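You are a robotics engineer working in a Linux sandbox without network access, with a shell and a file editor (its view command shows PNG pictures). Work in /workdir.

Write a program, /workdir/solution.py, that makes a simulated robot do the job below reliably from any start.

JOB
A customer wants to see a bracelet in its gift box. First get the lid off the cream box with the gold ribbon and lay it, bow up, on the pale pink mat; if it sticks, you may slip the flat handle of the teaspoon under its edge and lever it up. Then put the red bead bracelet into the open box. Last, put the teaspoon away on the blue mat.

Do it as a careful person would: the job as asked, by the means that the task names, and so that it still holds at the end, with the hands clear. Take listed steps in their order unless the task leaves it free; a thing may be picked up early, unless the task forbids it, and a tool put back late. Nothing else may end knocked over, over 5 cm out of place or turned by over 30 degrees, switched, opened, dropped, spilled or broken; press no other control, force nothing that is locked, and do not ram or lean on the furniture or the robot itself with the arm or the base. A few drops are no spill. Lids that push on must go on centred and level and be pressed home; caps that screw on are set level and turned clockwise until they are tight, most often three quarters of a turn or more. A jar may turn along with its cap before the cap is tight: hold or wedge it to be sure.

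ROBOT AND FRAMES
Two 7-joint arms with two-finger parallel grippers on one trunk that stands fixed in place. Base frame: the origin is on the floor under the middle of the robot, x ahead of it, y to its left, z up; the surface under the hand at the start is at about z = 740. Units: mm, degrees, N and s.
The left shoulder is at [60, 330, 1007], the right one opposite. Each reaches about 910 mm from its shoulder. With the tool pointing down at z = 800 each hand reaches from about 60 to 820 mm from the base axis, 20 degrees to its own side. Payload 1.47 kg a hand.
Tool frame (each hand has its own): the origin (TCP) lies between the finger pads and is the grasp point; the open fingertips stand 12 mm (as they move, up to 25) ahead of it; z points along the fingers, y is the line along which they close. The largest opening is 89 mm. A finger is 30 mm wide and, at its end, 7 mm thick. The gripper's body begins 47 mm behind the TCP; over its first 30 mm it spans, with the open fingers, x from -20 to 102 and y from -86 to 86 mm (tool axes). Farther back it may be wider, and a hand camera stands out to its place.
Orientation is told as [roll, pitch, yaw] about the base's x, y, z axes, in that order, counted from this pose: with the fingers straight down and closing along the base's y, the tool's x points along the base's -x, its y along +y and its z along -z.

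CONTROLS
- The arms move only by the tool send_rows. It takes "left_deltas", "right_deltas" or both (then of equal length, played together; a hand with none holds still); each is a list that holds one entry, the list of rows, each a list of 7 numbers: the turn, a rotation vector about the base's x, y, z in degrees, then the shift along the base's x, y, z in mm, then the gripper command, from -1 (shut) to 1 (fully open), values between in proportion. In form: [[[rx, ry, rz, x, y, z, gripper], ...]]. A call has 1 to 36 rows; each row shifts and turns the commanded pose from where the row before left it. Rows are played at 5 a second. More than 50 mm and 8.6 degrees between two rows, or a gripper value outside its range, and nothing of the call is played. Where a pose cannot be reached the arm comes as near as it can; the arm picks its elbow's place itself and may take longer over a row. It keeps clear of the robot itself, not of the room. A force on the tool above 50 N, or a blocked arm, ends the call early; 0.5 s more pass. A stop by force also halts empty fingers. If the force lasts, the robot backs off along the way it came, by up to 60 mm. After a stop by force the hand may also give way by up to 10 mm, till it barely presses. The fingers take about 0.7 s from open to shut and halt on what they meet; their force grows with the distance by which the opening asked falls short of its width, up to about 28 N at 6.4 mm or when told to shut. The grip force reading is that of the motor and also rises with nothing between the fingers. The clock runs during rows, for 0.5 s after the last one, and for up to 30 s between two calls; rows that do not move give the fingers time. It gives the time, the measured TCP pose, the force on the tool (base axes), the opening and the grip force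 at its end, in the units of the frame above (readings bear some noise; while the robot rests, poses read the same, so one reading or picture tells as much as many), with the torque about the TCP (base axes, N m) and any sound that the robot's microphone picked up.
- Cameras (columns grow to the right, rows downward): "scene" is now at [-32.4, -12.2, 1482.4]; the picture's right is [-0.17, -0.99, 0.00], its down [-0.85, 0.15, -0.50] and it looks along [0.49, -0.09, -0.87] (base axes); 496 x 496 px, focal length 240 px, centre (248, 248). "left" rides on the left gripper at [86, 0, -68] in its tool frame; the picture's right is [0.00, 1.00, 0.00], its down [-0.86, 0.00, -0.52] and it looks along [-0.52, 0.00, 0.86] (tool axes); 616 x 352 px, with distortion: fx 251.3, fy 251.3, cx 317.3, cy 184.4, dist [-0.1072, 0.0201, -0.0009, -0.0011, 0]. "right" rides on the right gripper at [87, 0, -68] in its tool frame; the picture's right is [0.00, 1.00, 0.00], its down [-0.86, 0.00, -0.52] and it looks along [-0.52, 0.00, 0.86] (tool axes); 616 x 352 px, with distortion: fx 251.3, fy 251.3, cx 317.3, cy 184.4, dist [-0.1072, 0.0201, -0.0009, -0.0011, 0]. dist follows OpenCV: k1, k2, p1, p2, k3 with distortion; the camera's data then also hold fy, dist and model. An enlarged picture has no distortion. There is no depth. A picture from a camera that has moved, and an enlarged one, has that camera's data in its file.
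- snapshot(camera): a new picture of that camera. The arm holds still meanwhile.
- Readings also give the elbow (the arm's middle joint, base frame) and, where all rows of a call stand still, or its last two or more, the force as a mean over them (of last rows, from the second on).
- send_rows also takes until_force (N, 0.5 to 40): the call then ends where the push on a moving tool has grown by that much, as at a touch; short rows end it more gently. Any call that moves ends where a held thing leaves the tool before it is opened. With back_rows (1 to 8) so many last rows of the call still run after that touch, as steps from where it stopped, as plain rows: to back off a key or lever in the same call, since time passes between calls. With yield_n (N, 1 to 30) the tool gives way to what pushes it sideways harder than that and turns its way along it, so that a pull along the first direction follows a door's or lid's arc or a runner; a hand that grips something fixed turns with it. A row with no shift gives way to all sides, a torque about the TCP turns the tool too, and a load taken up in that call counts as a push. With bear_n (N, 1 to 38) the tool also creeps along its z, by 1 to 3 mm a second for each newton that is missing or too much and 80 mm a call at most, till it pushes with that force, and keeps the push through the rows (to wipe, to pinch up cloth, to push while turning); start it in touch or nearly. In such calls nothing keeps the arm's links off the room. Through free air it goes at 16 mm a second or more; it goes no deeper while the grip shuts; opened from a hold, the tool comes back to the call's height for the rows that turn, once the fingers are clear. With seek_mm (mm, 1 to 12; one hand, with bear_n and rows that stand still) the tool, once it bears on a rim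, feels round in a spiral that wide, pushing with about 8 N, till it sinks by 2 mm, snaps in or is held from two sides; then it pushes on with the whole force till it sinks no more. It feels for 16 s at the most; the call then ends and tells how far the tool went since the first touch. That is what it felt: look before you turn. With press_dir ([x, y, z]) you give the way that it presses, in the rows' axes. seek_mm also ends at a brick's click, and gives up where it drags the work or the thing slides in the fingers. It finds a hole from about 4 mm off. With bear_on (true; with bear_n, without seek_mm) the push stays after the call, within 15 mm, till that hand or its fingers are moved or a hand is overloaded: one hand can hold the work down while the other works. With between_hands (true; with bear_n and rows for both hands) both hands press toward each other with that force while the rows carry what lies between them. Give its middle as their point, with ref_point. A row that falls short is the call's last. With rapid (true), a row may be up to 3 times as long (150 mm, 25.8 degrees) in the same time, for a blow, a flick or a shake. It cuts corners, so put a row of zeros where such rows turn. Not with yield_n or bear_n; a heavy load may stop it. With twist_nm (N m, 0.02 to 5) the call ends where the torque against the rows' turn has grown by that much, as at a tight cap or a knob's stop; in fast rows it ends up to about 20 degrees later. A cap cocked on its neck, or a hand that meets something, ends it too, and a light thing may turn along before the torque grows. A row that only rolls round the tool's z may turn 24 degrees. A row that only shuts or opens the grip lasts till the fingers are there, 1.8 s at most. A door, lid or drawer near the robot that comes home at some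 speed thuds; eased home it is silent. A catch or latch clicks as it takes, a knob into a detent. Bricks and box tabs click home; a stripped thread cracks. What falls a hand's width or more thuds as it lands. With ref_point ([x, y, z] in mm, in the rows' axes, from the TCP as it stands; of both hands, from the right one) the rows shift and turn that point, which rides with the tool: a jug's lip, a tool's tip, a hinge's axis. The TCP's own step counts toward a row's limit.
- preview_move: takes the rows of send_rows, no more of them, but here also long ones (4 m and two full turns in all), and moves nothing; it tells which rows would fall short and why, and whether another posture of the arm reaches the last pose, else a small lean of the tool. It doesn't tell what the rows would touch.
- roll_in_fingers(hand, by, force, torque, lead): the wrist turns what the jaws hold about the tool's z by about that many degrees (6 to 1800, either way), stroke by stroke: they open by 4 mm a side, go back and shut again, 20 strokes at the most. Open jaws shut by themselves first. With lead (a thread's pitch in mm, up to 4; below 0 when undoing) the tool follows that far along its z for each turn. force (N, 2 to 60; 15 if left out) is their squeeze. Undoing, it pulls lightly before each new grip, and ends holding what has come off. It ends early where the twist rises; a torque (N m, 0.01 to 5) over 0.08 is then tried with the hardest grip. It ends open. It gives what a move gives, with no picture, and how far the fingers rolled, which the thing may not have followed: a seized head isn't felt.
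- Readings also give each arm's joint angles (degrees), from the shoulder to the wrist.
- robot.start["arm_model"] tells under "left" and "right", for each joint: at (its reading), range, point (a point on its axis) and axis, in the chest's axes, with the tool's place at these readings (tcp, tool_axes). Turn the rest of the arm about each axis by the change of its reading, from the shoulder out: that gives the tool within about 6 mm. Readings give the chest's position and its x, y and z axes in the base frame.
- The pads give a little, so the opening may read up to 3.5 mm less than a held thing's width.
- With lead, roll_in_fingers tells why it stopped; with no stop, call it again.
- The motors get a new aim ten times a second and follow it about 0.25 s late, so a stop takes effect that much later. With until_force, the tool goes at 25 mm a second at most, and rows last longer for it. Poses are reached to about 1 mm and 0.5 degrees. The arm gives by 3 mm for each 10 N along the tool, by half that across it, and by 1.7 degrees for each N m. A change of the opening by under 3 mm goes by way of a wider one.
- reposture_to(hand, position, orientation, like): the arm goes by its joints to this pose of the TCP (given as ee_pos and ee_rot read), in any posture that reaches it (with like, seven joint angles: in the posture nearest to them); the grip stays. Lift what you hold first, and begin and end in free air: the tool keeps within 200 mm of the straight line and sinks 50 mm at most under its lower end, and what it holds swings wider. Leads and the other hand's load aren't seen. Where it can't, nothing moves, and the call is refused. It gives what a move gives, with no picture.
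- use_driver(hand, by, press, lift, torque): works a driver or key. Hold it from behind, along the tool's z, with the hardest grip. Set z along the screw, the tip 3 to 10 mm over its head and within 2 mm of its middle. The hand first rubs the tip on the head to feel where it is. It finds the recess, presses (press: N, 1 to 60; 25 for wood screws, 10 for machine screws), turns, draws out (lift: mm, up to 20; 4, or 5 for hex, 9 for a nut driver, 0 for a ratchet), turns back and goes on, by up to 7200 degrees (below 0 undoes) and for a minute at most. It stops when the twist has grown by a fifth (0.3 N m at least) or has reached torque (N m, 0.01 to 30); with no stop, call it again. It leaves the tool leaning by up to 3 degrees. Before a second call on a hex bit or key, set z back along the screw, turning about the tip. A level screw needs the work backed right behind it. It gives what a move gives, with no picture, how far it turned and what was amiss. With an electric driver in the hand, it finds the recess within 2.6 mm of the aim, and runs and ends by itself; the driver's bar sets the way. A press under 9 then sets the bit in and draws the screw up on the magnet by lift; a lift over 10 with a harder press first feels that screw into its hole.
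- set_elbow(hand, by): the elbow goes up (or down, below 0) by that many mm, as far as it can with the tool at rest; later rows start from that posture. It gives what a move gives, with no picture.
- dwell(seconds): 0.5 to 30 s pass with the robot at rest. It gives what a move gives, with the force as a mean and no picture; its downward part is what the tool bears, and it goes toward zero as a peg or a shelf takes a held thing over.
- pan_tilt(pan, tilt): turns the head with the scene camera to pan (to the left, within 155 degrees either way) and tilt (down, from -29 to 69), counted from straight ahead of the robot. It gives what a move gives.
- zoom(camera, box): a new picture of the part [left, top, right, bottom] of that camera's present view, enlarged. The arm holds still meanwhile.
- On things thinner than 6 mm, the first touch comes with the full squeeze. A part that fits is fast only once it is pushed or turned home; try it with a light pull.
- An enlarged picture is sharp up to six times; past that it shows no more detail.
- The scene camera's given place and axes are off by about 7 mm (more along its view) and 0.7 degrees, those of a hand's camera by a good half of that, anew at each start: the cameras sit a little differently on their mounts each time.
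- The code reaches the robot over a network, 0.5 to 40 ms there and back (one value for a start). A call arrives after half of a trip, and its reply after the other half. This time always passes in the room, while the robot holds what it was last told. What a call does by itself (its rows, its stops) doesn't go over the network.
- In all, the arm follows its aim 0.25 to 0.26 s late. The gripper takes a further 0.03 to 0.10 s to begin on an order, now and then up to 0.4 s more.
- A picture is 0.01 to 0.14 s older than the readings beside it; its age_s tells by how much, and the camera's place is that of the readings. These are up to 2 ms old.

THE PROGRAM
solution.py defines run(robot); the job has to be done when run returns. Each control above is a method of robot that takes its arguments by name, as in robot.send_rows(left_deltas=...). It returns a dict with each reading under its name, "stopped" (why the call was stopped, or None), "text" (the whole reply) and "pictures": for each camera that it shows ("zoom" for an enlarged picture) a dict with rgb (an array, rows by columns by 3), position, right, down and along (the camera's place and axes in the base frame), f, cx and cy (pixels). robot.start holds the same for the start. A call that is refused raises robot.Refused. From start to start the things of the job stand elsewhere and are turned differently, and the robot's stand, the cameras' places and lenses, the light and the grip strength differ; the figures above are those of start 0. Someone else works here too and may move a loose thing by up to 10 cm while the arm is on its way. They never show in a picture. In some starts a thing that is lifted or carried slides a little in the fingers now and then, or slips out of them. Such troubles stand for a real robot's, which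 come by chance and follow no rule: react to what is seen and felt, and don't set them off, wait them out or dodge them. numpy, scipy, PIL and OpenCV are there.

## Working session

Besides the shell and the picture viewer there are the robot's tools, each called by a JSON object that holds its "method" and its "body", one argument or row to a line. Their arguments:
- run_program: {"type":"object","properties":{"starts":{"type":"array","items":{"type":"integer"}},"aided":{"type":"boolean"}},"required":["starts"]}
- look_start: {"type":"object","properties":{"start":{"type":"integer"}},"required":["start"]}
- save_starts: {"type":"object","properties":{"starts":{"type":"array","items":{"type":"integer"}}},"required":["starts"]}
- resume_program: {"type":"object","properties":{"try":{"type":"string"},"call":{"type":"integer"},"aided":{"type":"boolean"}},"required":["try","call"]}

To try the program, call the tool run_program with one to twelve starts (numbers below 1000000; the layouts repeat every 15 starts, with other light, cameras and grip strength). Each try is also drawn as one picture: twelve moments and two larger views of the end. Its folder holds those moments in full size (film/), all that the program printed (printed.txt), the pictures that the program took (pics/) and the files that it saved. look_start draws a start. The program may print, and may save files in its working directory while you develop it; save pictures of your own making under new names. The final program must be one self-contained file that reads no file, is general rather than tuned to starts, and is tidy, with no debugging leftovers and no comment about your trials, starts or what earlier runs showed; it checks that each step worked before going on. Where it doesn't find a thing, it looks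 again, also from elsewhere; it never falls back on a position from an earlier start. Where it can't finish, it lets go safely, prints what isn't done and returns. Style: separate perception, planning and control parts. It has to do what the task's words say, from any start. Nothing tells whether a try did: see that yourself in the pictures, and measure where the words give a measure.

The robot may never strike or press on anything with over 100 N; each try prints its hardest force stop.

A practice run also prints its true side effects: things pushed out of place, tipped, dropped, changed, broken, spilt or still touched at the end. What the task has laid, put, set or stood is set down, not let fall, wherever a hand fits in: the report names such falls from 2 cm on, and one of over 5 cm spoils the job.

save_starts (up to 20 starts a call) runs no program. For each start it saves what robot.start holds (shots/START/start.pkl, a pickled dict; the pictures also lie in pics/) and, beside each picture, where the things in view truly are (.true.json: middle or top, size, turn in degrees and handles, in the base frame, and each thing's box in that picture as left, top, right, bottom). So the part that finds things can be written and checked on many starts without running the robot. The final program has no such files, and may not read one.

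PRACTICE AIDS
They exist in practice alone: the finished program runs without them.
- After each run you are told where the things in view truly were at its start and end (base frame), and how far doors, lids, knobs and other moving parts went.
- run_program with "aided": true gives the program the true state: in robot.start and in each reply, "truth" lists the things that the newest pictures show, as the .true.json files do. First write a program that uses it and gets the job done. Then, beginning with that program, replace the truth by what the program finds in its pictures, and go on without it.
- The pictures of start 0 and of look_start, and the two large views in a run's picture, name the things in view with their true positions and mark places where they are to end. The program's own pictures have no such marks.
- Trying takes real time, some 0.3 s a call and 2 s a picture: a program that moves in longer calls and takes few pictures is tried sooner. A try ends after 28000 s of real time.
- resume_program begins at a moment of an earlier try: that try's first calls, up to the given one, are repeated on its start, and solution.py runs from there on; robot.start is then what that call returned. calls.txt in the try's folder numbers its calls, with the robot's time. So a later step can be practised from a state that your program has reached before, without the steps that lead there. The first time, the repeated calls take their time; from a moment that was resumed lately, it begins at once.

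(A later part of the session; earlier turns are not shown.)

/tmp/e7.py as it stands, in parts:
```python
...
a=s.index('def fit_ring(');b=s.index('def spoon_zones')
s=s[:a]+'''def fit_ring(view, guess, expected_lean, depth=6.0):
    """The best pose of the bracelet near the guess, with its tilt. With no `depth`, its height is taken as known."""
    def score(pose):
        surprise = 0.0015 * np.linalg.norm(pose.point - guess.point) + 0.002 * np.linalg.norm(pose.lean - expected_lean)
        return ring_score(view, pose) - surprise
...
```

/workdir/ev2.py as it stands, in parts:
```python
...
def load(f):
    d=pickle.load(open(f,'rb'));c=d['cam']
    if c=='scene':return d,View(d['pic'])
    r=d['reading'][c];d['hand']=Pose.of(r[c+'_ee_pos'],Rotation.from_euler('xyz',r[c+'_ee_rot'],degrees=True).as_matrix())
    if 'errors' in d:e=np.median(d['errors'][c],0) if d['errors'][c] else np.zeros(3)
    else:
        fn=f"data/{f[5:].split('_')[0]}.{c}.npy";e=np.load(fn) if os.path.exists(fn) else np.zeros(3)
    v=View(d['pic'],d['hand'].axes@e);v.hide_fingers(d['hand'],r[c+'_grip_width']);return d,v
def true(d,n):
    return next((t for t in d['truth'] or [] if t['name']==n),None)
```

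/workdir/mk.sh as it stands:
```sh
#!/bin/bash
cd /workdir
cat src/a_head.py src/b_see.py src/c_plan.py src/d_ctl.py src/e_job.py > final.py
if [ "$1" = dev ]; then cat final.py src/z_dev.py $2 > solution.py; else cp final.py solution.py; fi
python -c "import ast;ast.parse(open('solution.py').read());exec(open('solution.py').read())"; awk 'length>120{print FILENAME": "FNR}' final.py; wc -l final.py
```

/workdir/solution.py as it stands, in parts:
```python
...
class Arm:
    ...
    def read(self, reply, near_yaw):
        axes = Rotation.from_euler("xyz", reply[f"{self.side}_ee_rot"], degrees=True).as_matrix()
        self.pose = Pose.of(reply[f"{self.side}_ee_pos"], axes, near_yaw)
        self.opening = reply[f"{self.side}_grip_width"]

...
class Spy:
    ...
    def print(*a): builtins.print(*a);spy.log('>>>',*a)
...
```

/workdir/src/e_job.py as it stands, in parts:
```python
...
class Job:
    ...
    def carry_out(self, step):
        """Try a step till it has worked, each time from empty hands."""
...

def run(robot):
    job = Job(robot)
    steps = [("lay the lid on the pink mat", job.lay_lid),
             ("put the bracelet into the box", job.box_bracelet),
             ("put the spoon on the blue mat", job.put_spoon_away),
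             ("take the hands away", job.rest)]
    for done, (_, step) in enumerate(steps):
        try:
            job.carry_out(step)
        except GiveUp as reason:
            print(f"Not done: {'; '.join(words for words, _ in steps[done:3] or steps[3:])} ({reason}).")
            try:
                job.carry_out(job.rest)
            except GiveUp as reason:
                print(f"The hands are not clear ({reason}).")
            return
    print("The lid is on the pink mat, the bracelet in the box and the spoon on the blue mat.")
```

```bash
cd /workdir && grep -v -E 'calibrate|travel|PIC' data/4b4e6d2_ff37.log | sed -n 1,60p | cut -c1-200; echo; sed -n '/^116 /,$p' data/5b7bbed_9c9b.log | grep -E 'see|true|>>>|pick' | cut -c1-200 | head -90
```

```text
>>> scenario [['box_bracelet.centre_over_box', 1, 0.3]]
    see pink mat
    see pink mat [ 544.6 -295.   744. ] y0 t0 s0.00 err[6.6 3.  0. ]
    see pink mat [ 539.9 -300.4  744. ] y0 t0 s0.00 err[ 1.9 -2.4  0. ]
    see lid [750.2 111.9 780. ] y0 t0 s0.77 err[10.2 11.9 -5. ]
    see lid [740.4  99.  783.7] y-0 t0 s0.84 err[ 0.4 -1.  -1.3]
14 lay_lid.pick.move l t16 [740.1, 102.4, 897.8] [0, 25, 98] F1 w 47.6 [9, 49, 6, 61, 21, 63, -78]
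    see lid [740.5  99.2 782.5] y-0 t0 s0.89 err[ 0.5 -0.8 -2.5]
16 lay_lid.pick.descend.feel l t19 [740.2, 104.2, 840.2] [0, 25, 98] F1 w 47.6 [8, 52, 7, 65, 22, 57, -82]
    see lid [740.6  99.7 783.8] y-0 t0 s0.92 err[ 0.6 -0.3 -1.2]
18 lay_lid.pick.descend.feel l t22 [740.5, 105.1, 811.8] [0, 25, 98] F1 w 47.6 [8, 54, 7, 67, 22, 53, -83] stopped in row 10 (left hand): the force on the tool changed by as much as was asked; the com
19 lay_lid.pick.take.grip l t23 [740.1, 104.9, 813.7] [0, 25, 98] F3 w 25.9 [8, 54, 7, 66, 22, 53, -83]
20 lay_lid.pick.take.grip l t24 [740.6, 105.0, 814.0] [0, 25, 98] F4 w 18.0 [8, 54, 7, 66, 22, 53, -83]
21 lay_lid.lift.move l t26 [740.9, 105.1, 853.2] [0, 25, 98] F0 w 18.0 [8, 51, 7, 65, 22, 57, -81]
22 lay_lid.lift.move l t29 [591.8, 85.3, 854.2] [0, 25, 98] F2 w 18.0 [8, 24, 12, 111, 29, 38, -85]
    true box lid [593.0, 80.0, 822.0] 90.0 tilt 0
    see lid [593.3  79.8 824.4] y-0 t0 s0.86 err[ 0.3 -0.2 -0.6]
24 lay_lid.move l t30 [591.4, 85.1, 825.3] [0, 25, 98] F1 w 18.0 [7, 27, 13, 111, 30, 34, -87]
25 lay_lid.lay_on.move l t35 [568.1, -293.7, 826.5] [0, 25, 107] F1 w 18.0 [48, 67, 1, 43, 12, 47, -31]
    true box lid [568.0, -293.0, 787.0] 99.0 tilt 14
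    see lid [ 568.4 -292.4  788.4] y9 t14 s0.80 err[ 0.4  0.6 -1.6]
27 lay_lid.lay_on.move l t37 [556.6, -230.6, 833.9] [0, 12, 108] F0 w 18.0 [48, 61, -2, 49, 8, 60, -29]
28 lay_lid.let_go.lower_to_touch.feel l t40 [555.9, -230.4, 811.5] [0, 12, 108] F0 w 18.0 [48, 62, -2, 50, 8, 58, -29] stopped in row 10 (left hand): the force on the tool changed by as much as was as
29 lay_lid.let_go.release.grip l t40 [555.9, -230.4, 811.5] [0, 12, 108] F0 w 27.9 [48, 62, -2, 50, 8, 58, -29]
30 lay_lid.let_go.withdraw.move l t42 [547.9, -196.0, 980.7] [0, 12, 108] F1 w 27.9 [46, 47, -2, 49, 7, 74, -29]
31 lay_lid.let_go.withdraw.grip l t44 [547.8, -196.1, 981.1] [0, 12, 108] F1 w 88.9 [46, 47, -2, 48, 7, 74, -29]
    true box lid [553.0, -221.0, 770.0] 99.0 tilt 0
    see lid [ 553.4 -222.4  768.9] y10 t0 s0.81 err[ 0.4 -1.4 -4.1]
    see pink mat [ 539.3 -299.7  744. ] y0 t0 s0.00 err[ 1.3 -1.7  0. ]
    see open box [741.3  99.4 780.6] y-0 t0 s0.94 err[ 0.3 -1.6 -1.4]
    see bracelet [643.9 340.2 747.5] y0 t0 s0.54 err[-1.1 11.2  2. ]
    see bracelet [644.2 328.1 747.7] y0 t0 s0.52 err[-0.8 -0.9  2.2] [644.9 327.1 743. ] y0 t0 s0.52 err[-0.1 -1.9 -2.5] [645.3 327.8 738.8] y0 t0 s0.50 err[ 0.3 -1.2 -6.7]
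48 box_bracelet.pick.move l t63 [632.0, 300.9, 849.3] [0, 0, -25] F1 w 32.0 [14, 27, -13, 101, 8, 52, 152]
    see bracelet [645.9 329.8 745.6] y0 t0 s0.60 err[0.9 0.8 0.1] [645.9 329.8 745.5] y0 t0 s0.60 err[0.9 0.8 0. ] [645.9 329.8 745.5] y0 t0 s0.60 err[0.9 0.8 0. ]
50 box_bracelet.pick.descend.feel l t66 [632.7, 303.1, 793.1] [0, 0, -25] F0 w 32.0 [14, 33, -13, 103, 9, 46, 152]
    see bracelet [646.3 329.7 742. ] y0 t0 s0.59 err[ 1.3  0.7 -3.5] [646.3 329.7 742. ] y0 t0 s0.59 err[ 1.3  0.7 -3.5] [646.  328.3 742.6] y0 t0 s0.58 err[ 1.  -0.7 -2.9]
52 box_bracelet.pick.descend.feel l t69 [633.6, 300.8, 764.9] [0, 0, -25] F1 w 32.2 [14, 36, -12, 103, 10, 42, 151] stopped in row 11 (left hand): the force on the tool changed by as much as was asked
53 box_bracelet.pick.take.grip l t70 [633.7, 300.7, 765.3] [0, 0, -25] F1 w 21.4 [14, 36, -12, 103, 10, 42, 151]
54 box_bracelet.pick.take.grip l t71 [633.5, 300.9, 765.3] [0, 0, -25] F1 w 13.9 [14, 36, -12, 103, 10, 42, 151]
55 box_bracelet.lift.move l t72 [633.6, 302.1, 796.3] [0, 0, -25] F1 w 13.9 [14, 33, -13, 102, 10, 46, 152]
56 box_bracelet.move l t76 [522.5, 67.8, 797.0] [0, 0, -79] F0 w 13.9 [29, 25, 0, 114, 0, 41, 130]
57 box_bracelet.move l t81 [553.2, 66.4, 797.2] [0, 0, 176] F1 w 13.7 [10, 31, 20, 106, -15, 45, 34]
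58 box_bracelet.move l t87 [582.0, 64.4, 797.6] [0, 0, 72] F0 w 13.7 [-4, 40, 37, 98, -30, 52, -63]
59 box_bracelet.move l t88 [639.1, 77.6, 850.0] [-26, 0, 71] F1 w 13.7 [-8, 30, 32, 111, -45, 21, -52]
    true red stock bracelet [624.0, 83.0, 818.0] -165.0 tilt 29
    see bracelet [625.   83.7 815.1] y-264 t29 s0.55 err[ 1.   0.7 -4.4]
61 box_bracelet.centre_over_box.move l t89 [674.2, 84.0, 851.0] [-27, 0, 71] F1 w 13.7 [-8, 35, 32, 104, -44, 23, -56]
62 box_bracelet.centre_over_box.grip l t90 [674.2, 84.2, 851.0] [-27, 0, 71] F1 w 25.2 [-8, 35, 32, 104, -44, 23, -56]
63 box_bracelet.centre_over_box.move l t91 [674.7, 83.1, 881.3] [-27, 0, 71] F1 w 25.2 [-10, 32, 35, 104, -41, 26, -59]
64 box_bracelet.centre_over_box.grip l t92 [674.7, 83.0, 881.5] [-27, 0, 71] F2 w 0.0 [-10, 32, 35, 104, -41, 26, -59]
>>> Trying again: it slipped out of the fingers.
65 let_go.release.grip l t93 [674.6, 83.0, 881.5] [-27, 0, 71] F1 w 9.8 [-10, 32, 35, 104, -41, 26, -59]
66 let_go.withdraw.move l t95 [627.8, 98.7, 980.8] [-27, 0, 71] F0 w 9.8 [-23, 15, 48, 112, -23, 33, -70]
67 let_go.withdraw.grip l t96 [628.0, 98.9, 980.8] [-27, 0, 71] F1 w 88.8 [-23, 15, 48, 112, -23, 33, -70]
    true red stock bracelet [640.0, 68.0, 748.0] -9.0 tilt 174
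    see open box [741.5  99.7 780.4] y0 t0 s0.95 err[ 0.5 -1.3 -1.6]
    see bracelet [640.1  66.5 743.8] y0 t0 s0.53 err[ 0.1 -1.5 -5.7] [640.1  66.5 744.7] y0 t0 s0.53 err[ 0.1 -1.5 -4.8] [639.7  68.  761.2] y0 t0 s0.51 err[-0.3 -0.  11.7]
73 box_bracelet.pick.move l t106 [616.9, 46.2, 850.0] [0, 0, -50] F1 w 31.9 [40, 38, -17, 85, 12, 59, 150]
    see bracelet [641.9  66.9 743.8] y0 t0 s0.58 err[ 1.9 -1.1 -5.7] [641.8  66.9 744.1] y0 t0 s0.58 err[ 1.8 -1.1 -5.4] [641.5  68.8 748. ] y0 t6 s0.56 err[ 1.5  0.8 -1.5]
75 box_bracelet.pick.descend.feel l t109 [619.9, 48.1, 792.1] [0, 0, -49] F0 w 31.9 [39, 43, -16, 86, 14, 53, 150]

>>> Trying again: it slipped out of the fingers.
    true red stock bracelet [783.0, -68.0, 770.0] -60.0 tilt 54
    see open box [792.6   0.1 781.1] y18 t0 s0.90 err[ 0.6 -0.9 -0.9]
    see bracelet [783.5 -66.6 771.6] y0 t55 s0.66 err[0.5 1.4 0.1]
    see bracelet [783.6 -67.6 771.2] y0 t55 s0.62 err[ 0.6  0.4 -0.3] [788.9 -77.1 747.7] y0 t0 s0.28 err[  5.9  -9.1 -23.8]
127 box_bracelet.lay_flat.pick.go.travel r t166 [714.9, -101.5, 979.7] [28, 1, -72] F1 w 88.7 [-7, 28, 32, 92, -23, 37, -74]
128 box_bracelet.lay_flat.pick.move r t167 [776.4, -81.2, 862.3] [28, 1, -73] F0 w 88.7 [2, 49, 24, 76, -30, 31, -71]
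129 PIC 42 right snapshot box_bracelet.lay_flat.pick
130 box_bracelet.lay_flat.pick.descend.move r t168 [778.2, -80.4, 862.3] [28, 1, -72] F1 w 88.7 [2, 50, 24, 76, -30, 32, -72]
131 box_bracelet.lay_flat.pick.descend.feel r t171 [778.8, -78.2, 800.5] [28, 1, -72] F1 w 88.7 [4, 56, 21, 75, -32, 26, -70]
132 PIC 43 right snapshot box_bracelet.lay_flat.pick
>>> Trying again: the bracelet is no longer seen where it was.
    see open box [792.3  -0.8 780.2] y18 t0 s0.89 err[ 0.3 -1.8 -1.8]
    see bracelet [784.5 -63.6 767.1] y0 t53 s0.62 err[ 1.5  4.4 -4.4] [789.  -73.2 749.7] y0 t0 s0.28 err[  6.   -5.2 -21.8]
140 box_bracelet.lay_flat.pick.go.travel r t184 [717.0, -101.6, 980.1] [28, 0, -72] F1 w 88.7 [-6, 29, 32, 91, -24, 37, -74]
141 box_bracelet.lay_flat.pick.move r t186 [776.7, -81.9, 859.9] [28, 0, -72] F1 w 88.7 [2, 50, 24, 76, -31, 32, -71]
142 PIC 46 right snapshot box_bracelet.lay_flat.pick
143 box_bracelet.lay_flat.pick.descend.feel r t189 [779.1, -79.2, 800.8] [28, 1, -72] F1 w 88.7 [4, 56, 21, 75, -32, 26, -70]
144 PIC 47 right snapshot box_bracelet.lay_flat.pick
>>> Trying again: the bracelet is no longer seen where it was.
    see open box [793.3   0.8 783.5] y17 t0 s0.83 err[ 1.3 -0.2  1.5]
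    see bracelet [783.7 -64.9 771.9] y0 t55 s0.61 err[0.7 3.1 0.4]
150 box_bracelet.lay_flat.pick.go.travel r t199 [716.0, -100.7, 980.0] [-28, -1, 108] F1 w 88.7 [40, 27, -25, 92, 19, 36, 80]
151 box_bracelet.lay_flat.pick.move r t200 [776.5, -79.5, 859.1] [-28, -1, 108] F2 w 88.7 [33, 49, -19, 76, 24, 30, 78]
152 PIC 50 right snapshot box_bracelet.lay_flat.pick
153 box_bracelet.lay_flat.pick.descend.move r t201 [773.7, -80.1, 860.0] [-28, -1, 108] F1 w 88.7 [33, 48, -19, 78, 24, 30, 78]
154 box_bracelet.lay_flat.pick.descend.feel r t204 [773.8, -81.6, 801.7] [-28, -1, 108] F0 w 88.7 [32, 53, -16, 78, 26, 24, 76]
155 PIC 51 right snapshot box_bracelet.lay_flat.pick
156 box_bracelet.lay_flat.pick.descend.feel r t207 [772.8, -79.7, 774.6] [-28, -1, 108] F1 w 88.7 [31, 56, -15, 78, 27, 21, 75] stopped in row 10 (right hand): the force on the tool changed by as much
157 box_bracelet.lay_flat.pick.take.grip r t208 [772.7, -80.0, 775.2] [-28, -1, 108] F1 w 81.7 [31, 56, -15, 78, 27, 21, 75]
158 box_bracelet.lay_flat.pick.take.grip r t210 [773.1, -79.8, 774.8] [-28, -1, 108] F1 w 11.7 [31, 56, -15, 77, 27, 21, 76]
>>> Trying again: the fingers missed it.
    true red stock bracelet [794.0, -85.0, 744.0] -41.0 tilt 0
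    true gift box [791.0, 5.0, 761.0] 106.0 tilt 0
    see open box [791.8   4.6 782.6] y16 t0 s0.86 err[ 0.8 -0.4  0.6]
    see bracelet [793.6 -84.8 747.5] y0 t0 s0.52 err[-0.4  0.2  2. ] [794.7 -83.8 744.1] y0 t0 s0.52 err[ 0.7  1.2 -1.4] [795.2 -83.9 751.2] y0 t0 s0.50 err[1.2 1.1 5.7]
169 box_bracelet.pick.go.travel r t227 [695.1, -128.4, 980.1] [-27, 9, 126] F0 w 88.8 [50, 24, -37, 100, 24, 35, 54]
170 box_bracelet.pick.move r t228 [761.9, -107.2, 853.4] [-27, 9, 126] F1 w 31.8 [37, 46, -25, 84, 35, 28, 48]
171 box_bracelet.pick.move r t229 [757.8, -106.8, 855.1] [-27, 9, 126] F0 w 31.8 [38, 45, -25, 85, 35, 28, 48]
172 PIC 54 right snapshot box_bracelet.pick
    see bracelet [794.5 -84.  748.7] y0 t12 s0.53 err[0.5 1.  3.2] [794.5 -84.  748.7] y0 t12 s0.53 err[0.5 1.  3.2] [794.3 -85.  751. ] y0 t13 s0.51 err[ 0.3 -0.   5.5]
173 box_bracelet.pick.descend.feel r t232 [759.0, -106.3, 809.7] [-26, 9, 126] F1 w 31.8 [36, 50, -22, 85, 36, 24, 46] stopped in row 12 (right hand): the force on the tool changed by as much as was a
>>> Trying again: something is in the hand's way.
    see open box [791.8   4.1 781.3] y16 t0 s0.87 err[ 0.8 -0.9 -0.7]
    see bracelet [795.7 -83.2 744.2] y0 t0 s0.52 err[ 1.7  1.8 -1.3] [795.7 -83.2 743.5] y0 t0 s0.52 err[ 1.7  1.8 -2. ] [795.7 -83.2 743.5] y0 t0 s0.52 err[ 1.7  1.8 -2. ]
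182 box_bracelet.pick.go.travel r t246 [751.2, -105.9, 980.1] [27, 7, -85] F1 w 88.7 [17, 32, 1, 82, 0, 38, -75]
183 box_bracelet.pick.move r t248 [812.9, -83.9, 854.7] [27, 7, -85] F0 w 31.6 [17, 55, 1, 63, -2, 34, -75]
184 PIC 57 right snapshot box_bracelet.pick
    see bracelet [795.3 -85.  743.7] y0 t3 s0.45 err[ 1.3  0.  -1.8] [795.2 -84.9 743.7] y0 t3 s0.45 err[ 1.2  0.1 -1.8] [794.1 -81.6 754.8] y0 t12 s0.43 err[0.1 3.4 9.3]
185 box_bracelet.pick.descend.move r t249 [814.9, -87.0, 853.2] [27, 7, -85] F0 w 31.6 [17, 56, 2, 62, -1, 34, -75]
186 box_bracelet.pick.descend.feel r t252 [816.4, -88.4, 795.5] [27, 7, -85] F0 w 31.6 [16, 61, 2, 62, -2, 28, -75]
187 PIC 58 right snapshot box_bracelet.pick
    see bracelet [794.3 -84.8 743.6] y0 t6 s0.42 err[ 0.3  0.2 -1.9] [794.3 -84.8 743.8] y0 t7 s0.42 err[ 0.3  0.2 -1.7] [794.3 -84.9 743.6] y0 t7 s0.42 err[ 0.3  0.1 -1.9]
188 box_bracelet.pick.descend.move r t253 [812.4, -86.8, 796.4] [27, 7, -85] F1 w 31.6 [17, 60, 2, 64, -2, 28, -74]
189 box_bracelet.pick.descend.feel r t255 [814.5, -87.1, 773.3] [27, 7, -85] F1 w 31.6 [17, 64, 2, 62, -2, 26, -75] stopped in row 11 (right hand): the force on the tool changed by as much as was aske
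190 box_bracelet.pick.take.grip r t256 [814.5, -87.2, 773.1] [27, 7, -85] F1 w 20.7 [17, 64, 2, 62, -2, 26, -75]
191 box_bracelet.pick.take.grip r t257 [814.5, -87.1, 773.2] [27, 7, -85] F1 w 0.0 [17, 64, 2, 62, -2, 26, -75]
>>> Trying again: the fingers missed it.
    true red stock bracelet [799.0, -85.0, 744.0] -41.0 tilt 0
    see open box [791.4   3.2 781.7] y16 t0 s0.85 err[ 0.4 -1.8 -0.3]
    see bracelet [800.7 -82.6 743.8] y0 t0 s0.52 err[ 1.7  2.4 -1.7] [800.6 -82.6 743.9] y0 t0 s0.52 err[ 1.6  2.4 -1.6] [800.8 -82.6 745.6] y0 t0 s0.50 err[1.8 2.4 0.1]
202 box_bracelet.pick.go.travel r t273 [722.2, -137.3, 980.2] [-12, 25, 171] F2 w 88.7 [38, 27, -26, 93, 21, 36, 10]
203 box_bracelet.pick.move r t275 [787.2, -119.3, 851.6] [-13, 25, 170] F0 w 32.5 [30, 49, -18, 78, 27, 29, 6]
204 box_bracelet.pick.move r t275 [786.0, -116.6, 855.2] [-13, 25, 170] F1 w 32.5 [30, 48, -19, 78, 27, 29, 7]
205 PIC 61 right snapshot box_bracelet.pick
    see bracelet [799.5 -84.7 743.4] y0 t0 s0.57 err[ 0.5  0.3 -2.1] [799.5 -84.7 743.4] y0 t0 s0.56 err[ 0.5  0.3 -2.1] [801.8 -88.3 753.5] y0 t5 s0.53 err[ 2.8 -3.3  8. ]
206 box_bracelet.pick.descend.feel r t278 [784.1, -114.7, 812.1] [-12, 25, 171] F1 w 32.5 [29, 52, -17, 78, 28, 25, 6] stopped in row 11 (right hand): the force on the tool changed by as much as was a
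>>> Trying again: something is in the hand's way.
    see open box [791.    3.9 781.2] y16 t0 s0.86 err[-0.  -1.1 -0.8]
    see bracelet [801.3 -83.8 746.1] y0 t0 s0.52 err[2.3 1.2 0.6] [800.  -83.5 746.5] y0 t0 s0.52 err[1.  1.5 1. ] [800.  -83.5 746.5] y0 t0 s0.52 err[1.  1.5 1. ]
215 box_bracelet.pick.go.travel r t291 [748.9, -128.6, 980.0] [15, 24, -128] F1 w 88.8 [31, 31, -20, 84, 18, 39, -43]
216 box_bracelet.pick.move r t293 [812.9, -105.6, 854.1] [15, 24, -129] F1 w 31.7 [26, 55, -15, 66, 20, 34, -42]
217 PIC 64 right snapshot box_bracelet.pick
    see bracelet [799.9 -83.9 739.4] y0 t0 s0.63 err[ 0.9  1.1 -6.1] [799.9 -83.9 739. ] y0 t0 s0.63 err[ 0.9  1.1 -6.5] [800.  -83.8 740.2] y0 t0 s0.63 err[ 1.   1.2 -5.3]
218 box_bracelet.pick.descend.move r t294 [811.2, -108.6, 853.9] [15, 24, -129] F0 w 31.7 [26, 54, -15, 67, 20, 34, -43]
219 box_bracelet.pick.descend.feel r t297 [812.4, -107.3, 803.6] [15, 24, -128] F1 w 32.2 [24, 59, -12, 66, 21, 29, -44] stopped in row 12 (right hand): the force on the tool changed by as much as was
220 PIC 65 right snapshot box_bracelet.pick
    see bracelet [800.  -84.7 738.2] y0 t0 s0.57 err[ 1.   0.3 -7.3] [800.1 -84.7 738.4] y0 t0 s0.57 err[ 1.1  0.3 -7.1]
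221 box_bracelet.pick.descend.feel r t298 [812.3, -107.1, 803.6] [15, 24, -128] F1 w 32.2 [24, 59, -12, 66, 21, 29, -44] stopped in row 2 (right hand): the force on the tool changed by as much as was 
>>> Trying again: something is in the hand's way.
    see open box [791.2   4.  782.4] y16 t0 s0.86 err[ 0.2 -1.   0.4]
    see bracelet [801.  -83.5 743.3] y0 t0 s0.52 err[ 2.   1.5 -2.2] [801.  -83.5 743.3] y0 t0 s0.52 err[ 2.   1.5 -2.2] [800.1 -82.7 747.5] y0 t0 s0.52 err[1.1 2.3 2. ]
230 box_bracelet.pick.go.travel r t314 [740.9, -90.6, 980.5] [-11, -5, 84] F1 w 88.5 [21, 46, -4, 52, 3, 70, 115]
231 box_bracelet.pick.move r t315 [765.0, -82.3, 851.8] [-11, -5, 84] F1 w 32.2 [21, 57, -4, 53, 4, 58, 114]
232 PIC 68 right snapshot box_bracelet.pick
    see bracelet [798.2 -82.2 741.7] y0 t9 s0.54 err[-0.8  2.8 -3.8] [798.2 -83.4 742.8] y0 t7 s0.54 err[-0.8  1.6 -2.7] [797.6 -82.7 743.2] y0 t10 s0.51 err[-1.4  2.3 -2.3]
233 box_bracelet.pick.descend.feel r t318 [764.4, -80.3, 794.4] [-11, -5, 84] F0 w 32.2 [22, 61, -4, 56, 4, 52, 114]
234 PIC 69 right snapshot box_bracelet.pick
    see bracelet [798.7 -79.7 742. ] y0 t13 s0.51 err[-0.3  5.3 -3.5] [798.6 -79.9 742.3] y0 t13 s0.51 err[-0.4  5.1 -3.2] [797.5 -81.1 743.7] y0 t14 s0.48 err[-1.5  3.9 -1.8]
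235 box_bracelet.pick.descend.feel r t321 [763.6, -78.6, 769.5] [-11, -5, 84] F1 w 32.2 [22, 63, -4, 57, 4, 48, 115] stopped in row 10 (right hand): the force on the tool changed by as much as was ask
```

```bash
cd /workdir && python - <<'EOF'
s=open('src/e_job.py').read()
i=s.index('def run(robot):')
s=s[:i]+'''def run(robot):
    job = Job(robot)
    to_do = {"lay the lid on the pink mat": job.lay_lid,
             "put the bracelet into the box": job.box_bracelet,
             "put the spoon on the blue mat": job.put_spoon_away}
    try:
        for words in list(to_do):
            job.carry_out(to_do[words])
            del to_do[words]
        print("The lid is on the pink mat, the bracelet in the box and the spoon on the blue mat.")
    except GiveUp as reason:
        print(f"Not done: {'; '.join(to_do)} ({reason}).")
    try:
        job.carry_out(job.rest)
    except GiveUp as reason:
        print(f"The hands are not clear ({reason}).")
'''
open('src/e_job.py','w').write(s)
EOF
./mk.sh && python - <<'EOF'
import ast,re,collections
src=open('/workdir/solution.py').read()
t=ast.parse(src)
defs=set()
for n in ast.walk(t):
    if isinstance(n,(ast.FunctionDef,ast.ClassDef)):defs.add(n.name)
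    if isinstance(n,ast.Name) and isinstance(n.ctx,ast.Store):defs.add(n.id)
    if isinstance(n,ast.Attribute) and isinstance(n.ctx,ast.Store):defs.add(n.attr)
    if isinstance(n,ast.alias):defs.add(n.asname or n.name)
used={n.id for n in ast.walk(t) if isinstance(n,ast.Name) and isinstance(n.ctx,ast.Load)}|{n.attr for n in ast.walk(t) if isinstance(n,ast.Attribute) and isinstance(n.ctx,ast.Load)}
print('unused',sorted(defs-used))
for f in ast.walk(t):
    if isinstance(f,ast.FunctionDef):
        loads={n.id for n in ast.walk(f) if isinstance(n,ast.Name) and isinstance(n.ctx,ast.Load)}
        st={n.id for n in ast.walk(f) if isinstance(n,ast.Name) and isinstance(n.ctx,ast.Store)}|{a.arg for a in f.args.args}
        u=st-loads-{'self','_','cls'}
        if u:print(f.name,u)
EOF
cp solution.py good_v1.py; grep -n -i -E 'truth|debug|pickle|open\(' solution.py
```

```text
1213 final.py
unused ['_', '__init__', '__post_init__', 'pink', 'run']
```

{"method": "run_program", "body": {
  "starts": [300,301,302,303,304,305,306,307]
}}

```text
start 300: the program ran to its end; ended at 152 s after 100 calls; force stops 0; side effects: none; picture: runs/024_start300/film.png
truly, at the start (base frame, mm): box lid middle [690.0, 50.0, 782.0], turned 90.0 degrees; pink bead mat middle [488.0, -348.0, 742.0], turned 88.0 degrees; red stock bracelet middle [612.0, 293.0, 744.0], turned 85.0 degrees; gift box middle [690.0, 50.0, 761.0], turned 90.0 degrees; bead spoon middle [363.0, 256.0, 747.0], turned 24.0 degrees; blue bead mat middle [458.0, 18.0, 742.0], turned 89.0 degrees; spring bead stopper middle [496.0, -77.0, 749.0], turned 45.0 degrees; long ruler middle [420.0, 18.0, 745.0], turned 95.0 degrees; spring bead stopper middle [537.0, -24.0, 749.0], turned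 80.0 degrees; purple bracelet middle [730.0, 245.0, 852.0], turned 90.0 degrees; short ruler middle [400.0, -336.0, 745.0], turned 88.0 degrees; measuring jug middle [560.0, 490.0, 812.0], turned 30.0 degrees; bracelet arm middle [730.0, 220.0, 810.0], turned 90.0 degrees; teal jar cap middle [700.0, 400.0, 809.0], turned 90.0 degrees
truly, at the end (base frame, mm): box lid middle [517.0, -336.0, 770.0], turned 105.0 degrees; pink bead mat middle [488.0, -348.0, 742.0], turned 88.0 degrees; red stock bracelet middle [687.0, 53.0, 748.0], turned 179.0 degrees; gift box middle [689.0, 51.0, 761.0], turned 91.0 degrees; bead spoon middle [491.0, 52.0, 751.0], turned 85.0 degrees; blue bead mat middle [458.0, 18.0, 742.0], turned 89.0 degrees; red link middle [510.0, -691.0, 1140.0], turned to 0.0 degrees (shut 0.0, open 75.0); short ruler middle [400.0, -336.0, 745.0], turned 88.0 degrees
truly, parts that move: near bead box lid turns from 0 (shut) to 115 (open) degrees: -0 at the start, -0 to -0 on the way, -0 at the end; far bead box lid turns from 0 (shut) to 115 (open) degrees: -0 at the start, -0 to -0 on the way, -0 at the end; cleaner lid turns from 0 (shut) to 100 (open) degrees: -0 at the start, -0 to -0 on the way, -0 at the end; red link turns from 0 (shut) to 75 (open) degrees: 0 at the start, 0 to 0 on the way, 0 at the end
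The lid is on the pink mat, the bracelet in the box and the spoon on the blue mat.

start 301: the program ran to its end; ended at 148 s after 100 calls; force stops 0; side effects: none; picture: runs/024_start301/film.png
truly, at the start (base frame, mm): box lid middle [590.0, 50.0, 782.0], turned 90.0 degrees; pink bead mat middle [388.0, -348.0, 742.0], turned 88.0 degrees; red stock bracelet middle [453.0, 275.0, 744.0], turned -56.0 degrees; gift box middle [590.0, 50.0, 761.0], turned 90.0 degrees; bead spoon middle [270.0, 277.0, 747.0], turned 7.0 degrees; blue bead mat middle [358.0, 18.0, 742.0], turned 89.0 degrees; spring bead stopper middle [396.0, -77.0, 749.0], turned 45.0 degrees; spring bead stopper middle [437.0, -24.0, 749.0], turned 80.0 degrees; long ruler middle [320.0, 18.0, 745.0], turned 95.0 degrees; far bead box lid middle [679.0, -160.0, 778.0], turned to -0.0 degrees (shut 0.0, open 115.0); purple bracelet middle [630.0, 245.0, 852.0], turned 90.0 degrees; far bead box middle [679.0, -159.0, 758.0], turned 90.0 degrees; measuring jug middle [460.0, 490.0, 812.0], turned 30.0 degrees; short ruler middle [300.0, -336.0, 745.0], turned 88.0 degrees; teal jar cap middle [600.0, 400.0, 809.0], turned 90.0 degrees; bracelet arm middle [630.0, 220.0, 810.0], turned 90.0 degrees
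truly, at the end (base frame, mm): box lid middle [424.0, -343.0, 770.0], turned 99.0 degrees; pink bead mat middle [388.0, -348.0, 742.0], turned 89.0 degrees; red stock bracelet middle [588.0, 51.0, 748.0], turned 38.0 degrees; gift box middle [590.0, 50.0, 761.0], turned 91.0 degrees; bead spoon middle [408.0, 60.0, 751.0], turned 66.0 degrees; blue bead mat middle [358.0, 18.0, 742.0], turned 89.0 degrees; silver loop earring middle [403.0, -507.0, 1122.0], turned 90.0 degrees; wire script pendant middle [366.0, -581.0, 1108.0], turned 90.0 degrees; measuring jug middle [460.0, 490.0, 812.0], turned 30.0 degrees; short ruler middle [300.0, -336.0, 745.0], turned 88.0 degrees
truly, parts that move: far bead box lid turns from 0 (shut) to 115 (open) degrees: -0 at the start, -0 to -0 on the way, -0 at the end; near bead box lid turns from 0 (shut) to 115 (open) degrees: -0 at the start, -0 to -0 on the way, -0 at the end; red link turns from 0 (shut) to 75 (open) degrees: 0 at the start, 0 to 0 on the way, 0 at the end
The lid is on the pink mat, the bracelet in the box and the spoon on the blue mat.

start 302: the program ran to its end; ended at 158 s after 102 calls; force stops 0; side effects: none; picture: runs/024_start302/film.png
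truly, at the start (base frame, mm): box lid middle [790.0, 0.0, 782.0], turned 90.0 degrees; pink bead mat middle [588.0, -398.0, 742.0], turned 89.0 degrees; red stock bracelet middle [605.0, 228.0, 744.0], turned -107.0 degrees; gift box middle [790.0, 0.0, 761.0], turned 90.0 degrees; bead spoon middle [466.0, 212.0, 747.0], turned 23.0 degrees; blue bead mat middle [558.0, -32.0, 742.0], turned 89.0 degrees; spring bead stopper middle [596.0, -127.0, 749.0], turned 45.0 degrees; short ruler middle [500.0, -385.0, 745.0], turned 88.0 degrees; long ruler middle [520.0, -31.0, 745.0], turned 95.0 degrees; spring bead stopper middle [637.0, -74.0, 749.0], turned 80.0 degrees; measuring jug middle [660.0, 440.0, 812.0], turned 30.0 degrees
truly, at the end (base frame, mm): box lid middle [598.0, -316.0, 770.0], turned 98.0 degrees; pink bead mat middle [588.0, -398.0, 742.0], turned 89.0 degrees; red stock bracelet middle [786.0, 2.0, 748.0], turned -10.0 degrees; gift box middle [785.0, 2.0, 761.0], turned 106.0 degrees; bead spoon middle [611.0, 11.0, 751.0], turned 68.0 degrees; blue bead mat middle [558.0, -32.0, 742.0], turned 89.0 degrees
truly, parts that move: far bead box lid turns from 0 (shut) to 115 (open) degrees: -0 at the start, -0 to -0 on the way, -0 at the end
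The lid is on the pink mat, the bracelet in the box and the spoon on the blue mat.

start 303: the program ran to its end; ended at 165 s after 110 calls; force stops 0; side effects: none; picture: runs/024_start303/film.png
truly, at the start (base frame, mm): box lid middle [790.0, 50.0, 782.0], turned 90.0 degrees; pink bead mat middle [588.0, -348.0, 742.0], turned 89.0 degrees; red stock bracelet middle [716.0, 266.0, 744.0], turned -22.0 degrees; gift box middle [790.0, 50.0, 761.0], turned 90.0 degrees; bead spoon middle [476.0, 260.0, 747.0], turned 29.0 degrees; blue bead mat middle [558.0, 18.0, 742.0], turned 89.0 degrees; spring bead stopper middle [596.0, -77.0, 749.0], turned 45.0 degrees; long ruler middle [520.0, 19.0, 745.0], turned 95.0 degrees; short ruler middle [500.0, -335.0, 745.0], turned 88.0 degrees; spring bead stopper middle [637.0, -24.0, 749.0], turned 80.0 degrees; measuring jug middle [660.0, 490.0, 812.0], turned 30.0 degrees
truly, at the end (base frame, mm): box lid middle [620.0, -284.0, 770.0], turned 110.0 degrees; pink bead mat middle [588.0, -348.0, 742.0], turned 89.0 degrees; red stock bracelet middle [788.0, 53.0, 748.0], turned 81.0 degrees; gift box middle [789.0, 51.0, 761.0], turned 105.0 degrees; bead spoon middle [604.0, 68.0, 751.0], turned 74.0 degrees; blue bead mat middle [558.0, 18.0, 742.0], turned 89.0 degrees
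truly, parts that move: far bead box lid turns from 0 (shut) to 115 (open) degrees: -0 at the start, -0 to -0 on the way, -0 at the end; cleaner lid turns from 0 (shut) to 100 (open) degrees: -0 at the start, -0 to -0 on the way, -0 at the end
Trying again: the spoon has been moved.
The lid is on the pink mat, the bracelet in the box and the spoon on the blue mat.

start 304: the program ran to its end; ended at 194 s after 131 calls; force stops 0; side effects: none; picture: runs/024_start304/film.png
truly, at the start (base frame, mm): box lid middle [740.0, 50.0, 782.0], turned 90.0 degrees; pink bead mat middle [538.0, -348.0, 742.0], turned 88.0 degrees; red stock bracelet middle [659.0, 259.0, 744.0], turned -85.0 degrees; gift box middle [740.0, 50.0, 761.0], turned 90.0 degrees; bead spoon middle [430.0, 291.0, 747.0], turned 10.0 degrees; blue bead mat middle [508.0, 18.0, 742.0], turned 89.0 degrees; measuring jug middle [610.0, 490.0, 812.0], turned 30.0 degrees; teal jar cap middle [750.0, 400.0, 809.0], turned 90.0 degrees; purple bracelet middle [780.0, 245.0, 852.0], turned 90.0 degrees; spring bead stopper middle [546.0, -77.0, 749.0], turned 45.0 degrees; long ruler middle [470.0, 18.0, 745.0], turned 95.0 degrees; spring bead stopper middle [587.0, -24.0, 749.0], turned 80.0 degrees; teal bead jar middle [750.0, 400.0, 776.0], turned 90.0 degrees; coral jar cap middle [765.0, 475.0, 809.0], turned 90.0 degrees; short ruler middle [450.0, -336.0, 745.0], turned 88.0 degrees; bracelet arm middle [780.0, 220.0, 810.0], turned 90.0 degrees
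truly, at the end (base frame, mm): box lid middle [547.0, -262.0, 770.0], turned 98.0 degrees; pink bead mat middle [538.0, -348.0, 742.0], turned 88.0 degrees; red stock bracelet middle [739.0, 51.0, 748.0], turned 11.0 degrees; gift box middle [740.0, 50.0, 761.0], turned 91.0 degrees; bead spoon middle [550.0, 45.0, 751.0], turned 79.0 degrees; blue bead mat middle [508.0, 18.0, 742.0], turned 89.0 degrees
truly, parts that move: far bead box lid turns from 0 (shut) to 115 (open) degrees: -0 at the start, -0 to -0 on the way, -0 at the end; cleaner lid turns from 0 (shut) to 100 (open) degrees: -0 at the start, -0 to -0 on the way, -0 at the end
Trying again: it slipped out of the fingers.
Trying again: the spoon has been moved.
The lid is on the pink mat, the bracelet in the box and the spoon on the blue mat.

start 305: the program ran to its end; ended at 153 s after 101 calls; force stops 0; side effects: none; picture: runs/024_start305/film.png
truly, at the start (base frame, mm): box lid middle [790.0, 50.0, 782.0], turned 90.0 degrees; pink bead mat middle [588.0, -348.0, 742.0], turned 88.0 degrees; red stock bracelet middle [632.0, 258.0, 744.0], turned 6.0 degrees; gift box middle [790.0, 50.0, 761.0], turned 90.0 degrees; bead spoon middle [503.0, 260.0, 747.0], turned -178.0 degrees; blue bead mat middle [558.0, 18.0, 742.0], turned 89.0 degrees; spring bead stopper middle [596.0, -77.0, 749.0], turned 45.0 degrees; long ruler middle [520.0, 18.0, 745.0], turned 95.0 degrees; spring bead stopper middle [637.0, -24.0, 749.0], turned 80.0 degrees; short ruler middle [500.0, -336.0, 745.0], turned 88.0 degrees; measuring jug middle [660.0, 490.0, 812.0], turned 30.0 degrees
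truly, at the end (base frame, mm): box lid middle [619.0, -290.0, 770.0], turned 110.0 degrees; pink bead mat middle [588.0, -348.0, 742.0], turned 88.0 degrees; red stock bracelet middle [793.0, 52.0, 748.0], turned 101.0 degrees; gift box middle [791.0, 49.0, 761.0], turned 105.0 degrees; bead spoon middle [586.0, 87.0, 751.0], turned 106.0 degrees; blue bead mat middle [558.0, 18.0, 742.0], turned 89.0 degrees
truly, parts that move: far bead box lid turns from 0 (shut) to 115 (open) degrees: -0 at the start, -0 to -0 on the way, -0 at the end; cleaner lid turns from 0 (shut) to 100 (open) degrees: -0 at the start, -0 to -0 on the way, -0 at the end
The lid is on the pink mat, the bracelet in the box and the spoon on the blue mat.

start 306: the program ran to its end; ended at 156 s after 102 calls; force stops 0; side effects: none; picture: runs/024_start306/film.png
truly, at the start (base frame, mm): box lid middle [790.0, 100.0, 782.0], turned 90.0 degrees; pink bead mat middle [588.0, -298.0, 742.0], turned 89.0 degrees; red stock bracelet middle [680.0, 310.0, 744.0], turned 90.0 degrees; gift box middle [790.0, 100.0, 761.0], turned 90.0 degrees; bead spoon middle [505.0, 307.0, 747.0], turned -160.0 degrees; blue bead mat middle [558.0, 68.0, 742.0], turned 89.0 degrees; short ruler middle [500.0, -285.0, 745.0], turned 88.0 degrees; spring bead stopper middle [596.0, -27.0, 749.0], turned 45.0 degrees; long ruler middle [520.0, 69.0, 745.0], turned 95.0 degrees; spring bead stopper middle [637.0, 26.0, 749.0], turned 80.0 degrees
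truly, at the end (base frame, mm): box lid middle [618.0, -278.0, 770.0], turned 102.0 degrees; pink bead mat middle [588.0, -298.0, 742.0], turned 89.0 degrees; red stock bracelet middle [788.0, 98.0, 748.0], turned -170.0 degrees; gift box middle [789.0, 99.0, 761.0], turned 105.0 degrees; bead spoon middle [601.0, 122.0, 751.0], turned -101.0 degrees; blue bead mat middle [558.0, 68.0, 742.0], turned 89.0 degrees
truly, parts that move: far bead box lid turns from 0 (shut) to 115 (open) degrees: -0 at the start, -0 to -0 on the way, -0 at the end; cleaner lid turns from 0 (shut) to 100 (open) degrees: -0 at the start, -0 to -0 on the way, -0 at the end
The lid is on the pink mat, the bracelet in the box and the spoon on the blue mat.

start 307: the program ran to its end; ended at 154 s after 104 calls; force stops 0; side effects: none; picture: runs/024_start307/film.png
truly, at the start (base frame, mm): box lid middle [740.0, 100.0, 782.0], turned 90.0 degrees; pink bead mat middle [538.0, -298.0, 742.0], turned 89.0 degrees; red stock bracelet middle [645.0, 329.0, 744.0], turned 101.0 degrees; gift box middle [740.0, 100.0, 761.0], turned 90.0 degrees; bead spoon middle [394.0, 329.0, 747.0], turned 140.0 degrees; blue bead mat middle [508.0, 68.0, 742.0], turned 89.0 degrees; spring bead stopper middle [546.0, -27.0, 749.0], turned 45.0 degrees; spring bead stopper middle [587.0, 26.0, 749.0], turned 80.0 degrees; long ruler middle [470.0, 68.0, 745.0], turned 95.0 degrees; short ruler middle [450.0, -285.0, 745.0], turned 88.0 degrees; far bead box lid middle [829.0, -110.0, 778.0], turned to -0.0 degrees (shut 0.0, open 115.0); far bead box middle [829.0, -109.0, 758.0], turned 90.0 degrees; measuring jug middle [610.0, 540.0, 812.0], turned 30.0 degrees
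truly, at the end (base frame, mm): box lid middle [574.0, -297.0, 770.0], turned 109.0 degrees; pink bead mat middle [538.0, -298.0, 742.0], turned 89.0 degrees; red stock bracelet middle [742.0, 101.0, 748.0], turned -162.0 degrees; gift box middle [742.0, 100.0, 761.0], turned 90.0 degrees; bead spoon middle [527.0, 113.0, 751.0], turned 95.0 degrees; blue bead mat middle [508.0, 68.0, 742.0], turned 89.0 degrees
truly, parts that move: far bead box lid turns from 0 (shut) to 115 (open) degrees: -0 at the start, -0 to -0 on the way, -0 at the end; cleaner lid turns from 0 (shut) to 100 (open) degrees: -0 at the start, -0 to -0 on the way, -0 at the end
The lid is on the pink mat, the bracelet in the box and the spoon on the blue mat.
```

View /workdir/runs/024_start304/film.png

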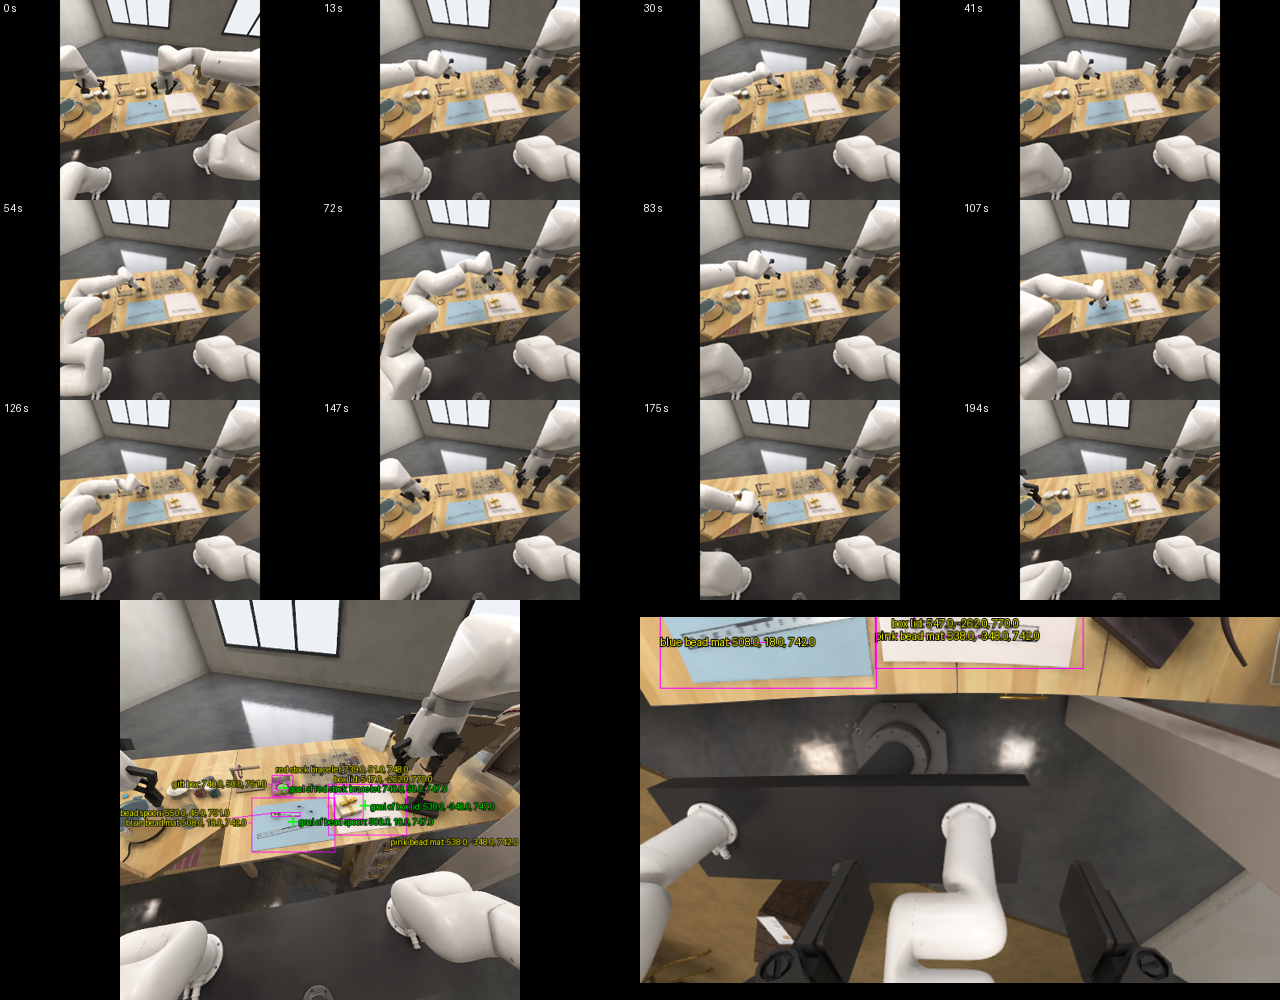

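```bash
cd /workdir && ls runs/024_start304 runs/024_start304/film; cat runs/024_start304/calls.txt | cut -c1-150 | sed -n 1,135p | awk 'NR%1==0' | head -60; ls runs/024_start304/pics | head -80
```

```text
runs/024_start304:
calls.txt
film
film.png
pics
printed.txt
solution.py

runs/024_start304/film:
00_0s.png
01_13s.png
02_30s.png
03_41s.png
04_54s.png
05_72s.png
06_83s.png
07_107s.png
08_126s.png
09_147s.png
10_175s.png
11_194s.png
1 4.0 s reposture_to
2 7.6 s reposture_to
3 7.6 s zoom
4 7.7 s zoom
5 9.3 s reposture_to
6 9.3 s snapshot
7 9.5 s zoom
8 11.1 s reposture_to
9 11.1 s zoom
10 13.3 s reposture_to
11 13.3 s snapshot
12 13.5 s zoom
13 16.0 s reposture_to
14 17.4 s send_rows
15 17.4 s snapshot
16 18.4 s send_rows
17 21.3 s send_rows
18 21.3 s snapshot
19 24.3 s send_rows
20 25.4 s send_rows
21 26.6 s send_rows
22 29.2 s send_rows
23 30.1 s send_rows
24 32.0 s send_rows
25 33.4 s send_rows
26 35.7 s reposture_to
27 37.3 s reposture_to
28 37.3 s snapshot
29 37.5 s zoom
30 39.0 s reposture_to
31 41.2 s reposture_to
32 41.3 s snapshot
33 41.4 s zoom
34 43.9 s reposture_to
35 45.3 s send_rows
36 45.3 s snapshot
37 48.4 s send_rows
38 48.4 s snapshot
39 51.6 s send_rows
40 52.9 s send_rows
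41 54.1 s send_rows
42 56.0 s send_rows
43 56.8 s send_rows
44 59.3 s send_rows
45 59.3 s snapshot
46 60.4 s send_rows
47 65.2 s send_rows
48 65.3 s snapshot
49 66.2 s send_rows
50 68.8 s send_rows
51 69.8 s send_rows
52 71.9 s send_rows
53 73.2 s send_rows
54 75.7 s reposture_to
55 77.6 s reposture_to
56 77.7 s snapshot
57 77.8 s zoom
58 79.2 s reposture_to
59 79.2 s snapshot
60 79.3 s zoom
000_left.json
000_left.png
000_right.json
000_right.png
000_scene.json
000_scene.png
004_zoom.json
004_zoom.png
005_zoom.json
005_zoom.png
007_right.json
007_right.png
008_zoom.json
008_zoom.png
010_zoom.json
010_zoom.png
013_left.json
013_left.png
014_zoom.json
014_zoom.png
017_left.json
017_left.png
021_left.json
021_left.png
034_right.json
034_right.png
035_zoom.json
035_zoom.png
039_left.json
039_left.png
040_zoom.json
040_zoom.png
043_left.json
043_left.png
046_left.json
046_left.png
055_left.json
055_left.png
059_left.json
059_left.png
069_right.json
069_right.png
070_zoom.json
070_zoom.png
072_right.json
072_right.png
073_zoom.json
073_zoom.png
077_zoom.json
077_zoom.png
079_zoom.json
079_zoom.png
081_zoom.json
081_zoom.png
085_left.json
085_left.png
087_left.json
087_left.png
099_left.json
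099_left.png
101_left.json
101_left.png
111_zoom.json
111_zoom.png
113_zoom.json
113_zoom.png
115_zoom.json
115_zoom.png
117_zoom.json
117_zoom.png
119_zoom.json
119_zoom.png
122_zoom.json
122_zoom.png
125_left.json
125_left.png
127_left.json
127_left.png
132_zoom.json
132_zoom.png
```

```bash
cd /workdir && python - <<'EOF'
import json,glob
f=sorted(glob.glob('shots/2/pics/*scene.true.json')+glob.glob('shots/2/*scene.true.json'))
print(f)
t=json.load(open(f[0]))
t=t if isinstance(t,list) else t.get('things',t)
for x in t:
    if any(k in x['name'] for k in('mat','lid','gift','spoon','ruler')):print({k:v for k,v in x.items() if k in('name','centre','size','yaw')})
EOF
cat > endm.py <<'EOF'
import sys,glob,cv2,numpy as np
rows=[]
for d in sys.argv[1:]:
    z=sorted(glob.glob(d+'/pics/*_zoom.png'))
    calls=[l.split() for l in open(d+'/calls.txt')]
    ims=[cv2.imread(p) for p in z]
    rows.append((d,z))
    print(d,[p.split('/')[-1][:3] for p in z])
EOF
python endm.py runs/024_start30[24]
```

```text
['shots/2/pics/000_scene.true.json']
{'name': 'box lid', 'centre': [790.0, 0.0, 782.0], 'size': [109.0, 109.0, 52.0], 'yaw': 90.0}
{'name': 'pink bead mat', 'centre': [588.0, -398.0, 742.0], 'size': [325.0, 275.0, 4.0], 'yaw': 89.0}
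{'name': 'gift box', 'centre': [790.0, 0.0, 761.0], 'size': [101.0, 101.0, 42.0], 'yaw': 90.0}
{'name': 'bead spoon', 'centre': [466.0, 212.0, 747.0], 'size': [140.0, 29.0, 14.0], 'yaw': 23.0}
{'name': 'blue bead mat', 'centre': [558.0, -32.0, 742.0], 'size': [360.0, 245.0, 4.0], 'yaw': 89.0}
{'name': 'long ruler', 'centre': [520.0, -31.0, 745.0], 'size': [319.0, 24.0, 2.0], 'yaw': 95.0}
{'name': 'short ruler', 'centre': [500.0, -385.0, 745.0], 'size': [222.0, 24.0, 2.0], 'yaw': 88.0}
runs/024_start302 ['004', '005', '008', '010', '014', '044', '046', '049', '051', '054', '087', '091', '093', '096', '098', '101', '120', '123']
runs/024_start304 ['004', '005', '008', '010', '014', '035', '040', '070', '073', '077', '079', '081', '111', '113', '115', '117', '119', '122', '132', '134', '153', '155']
```

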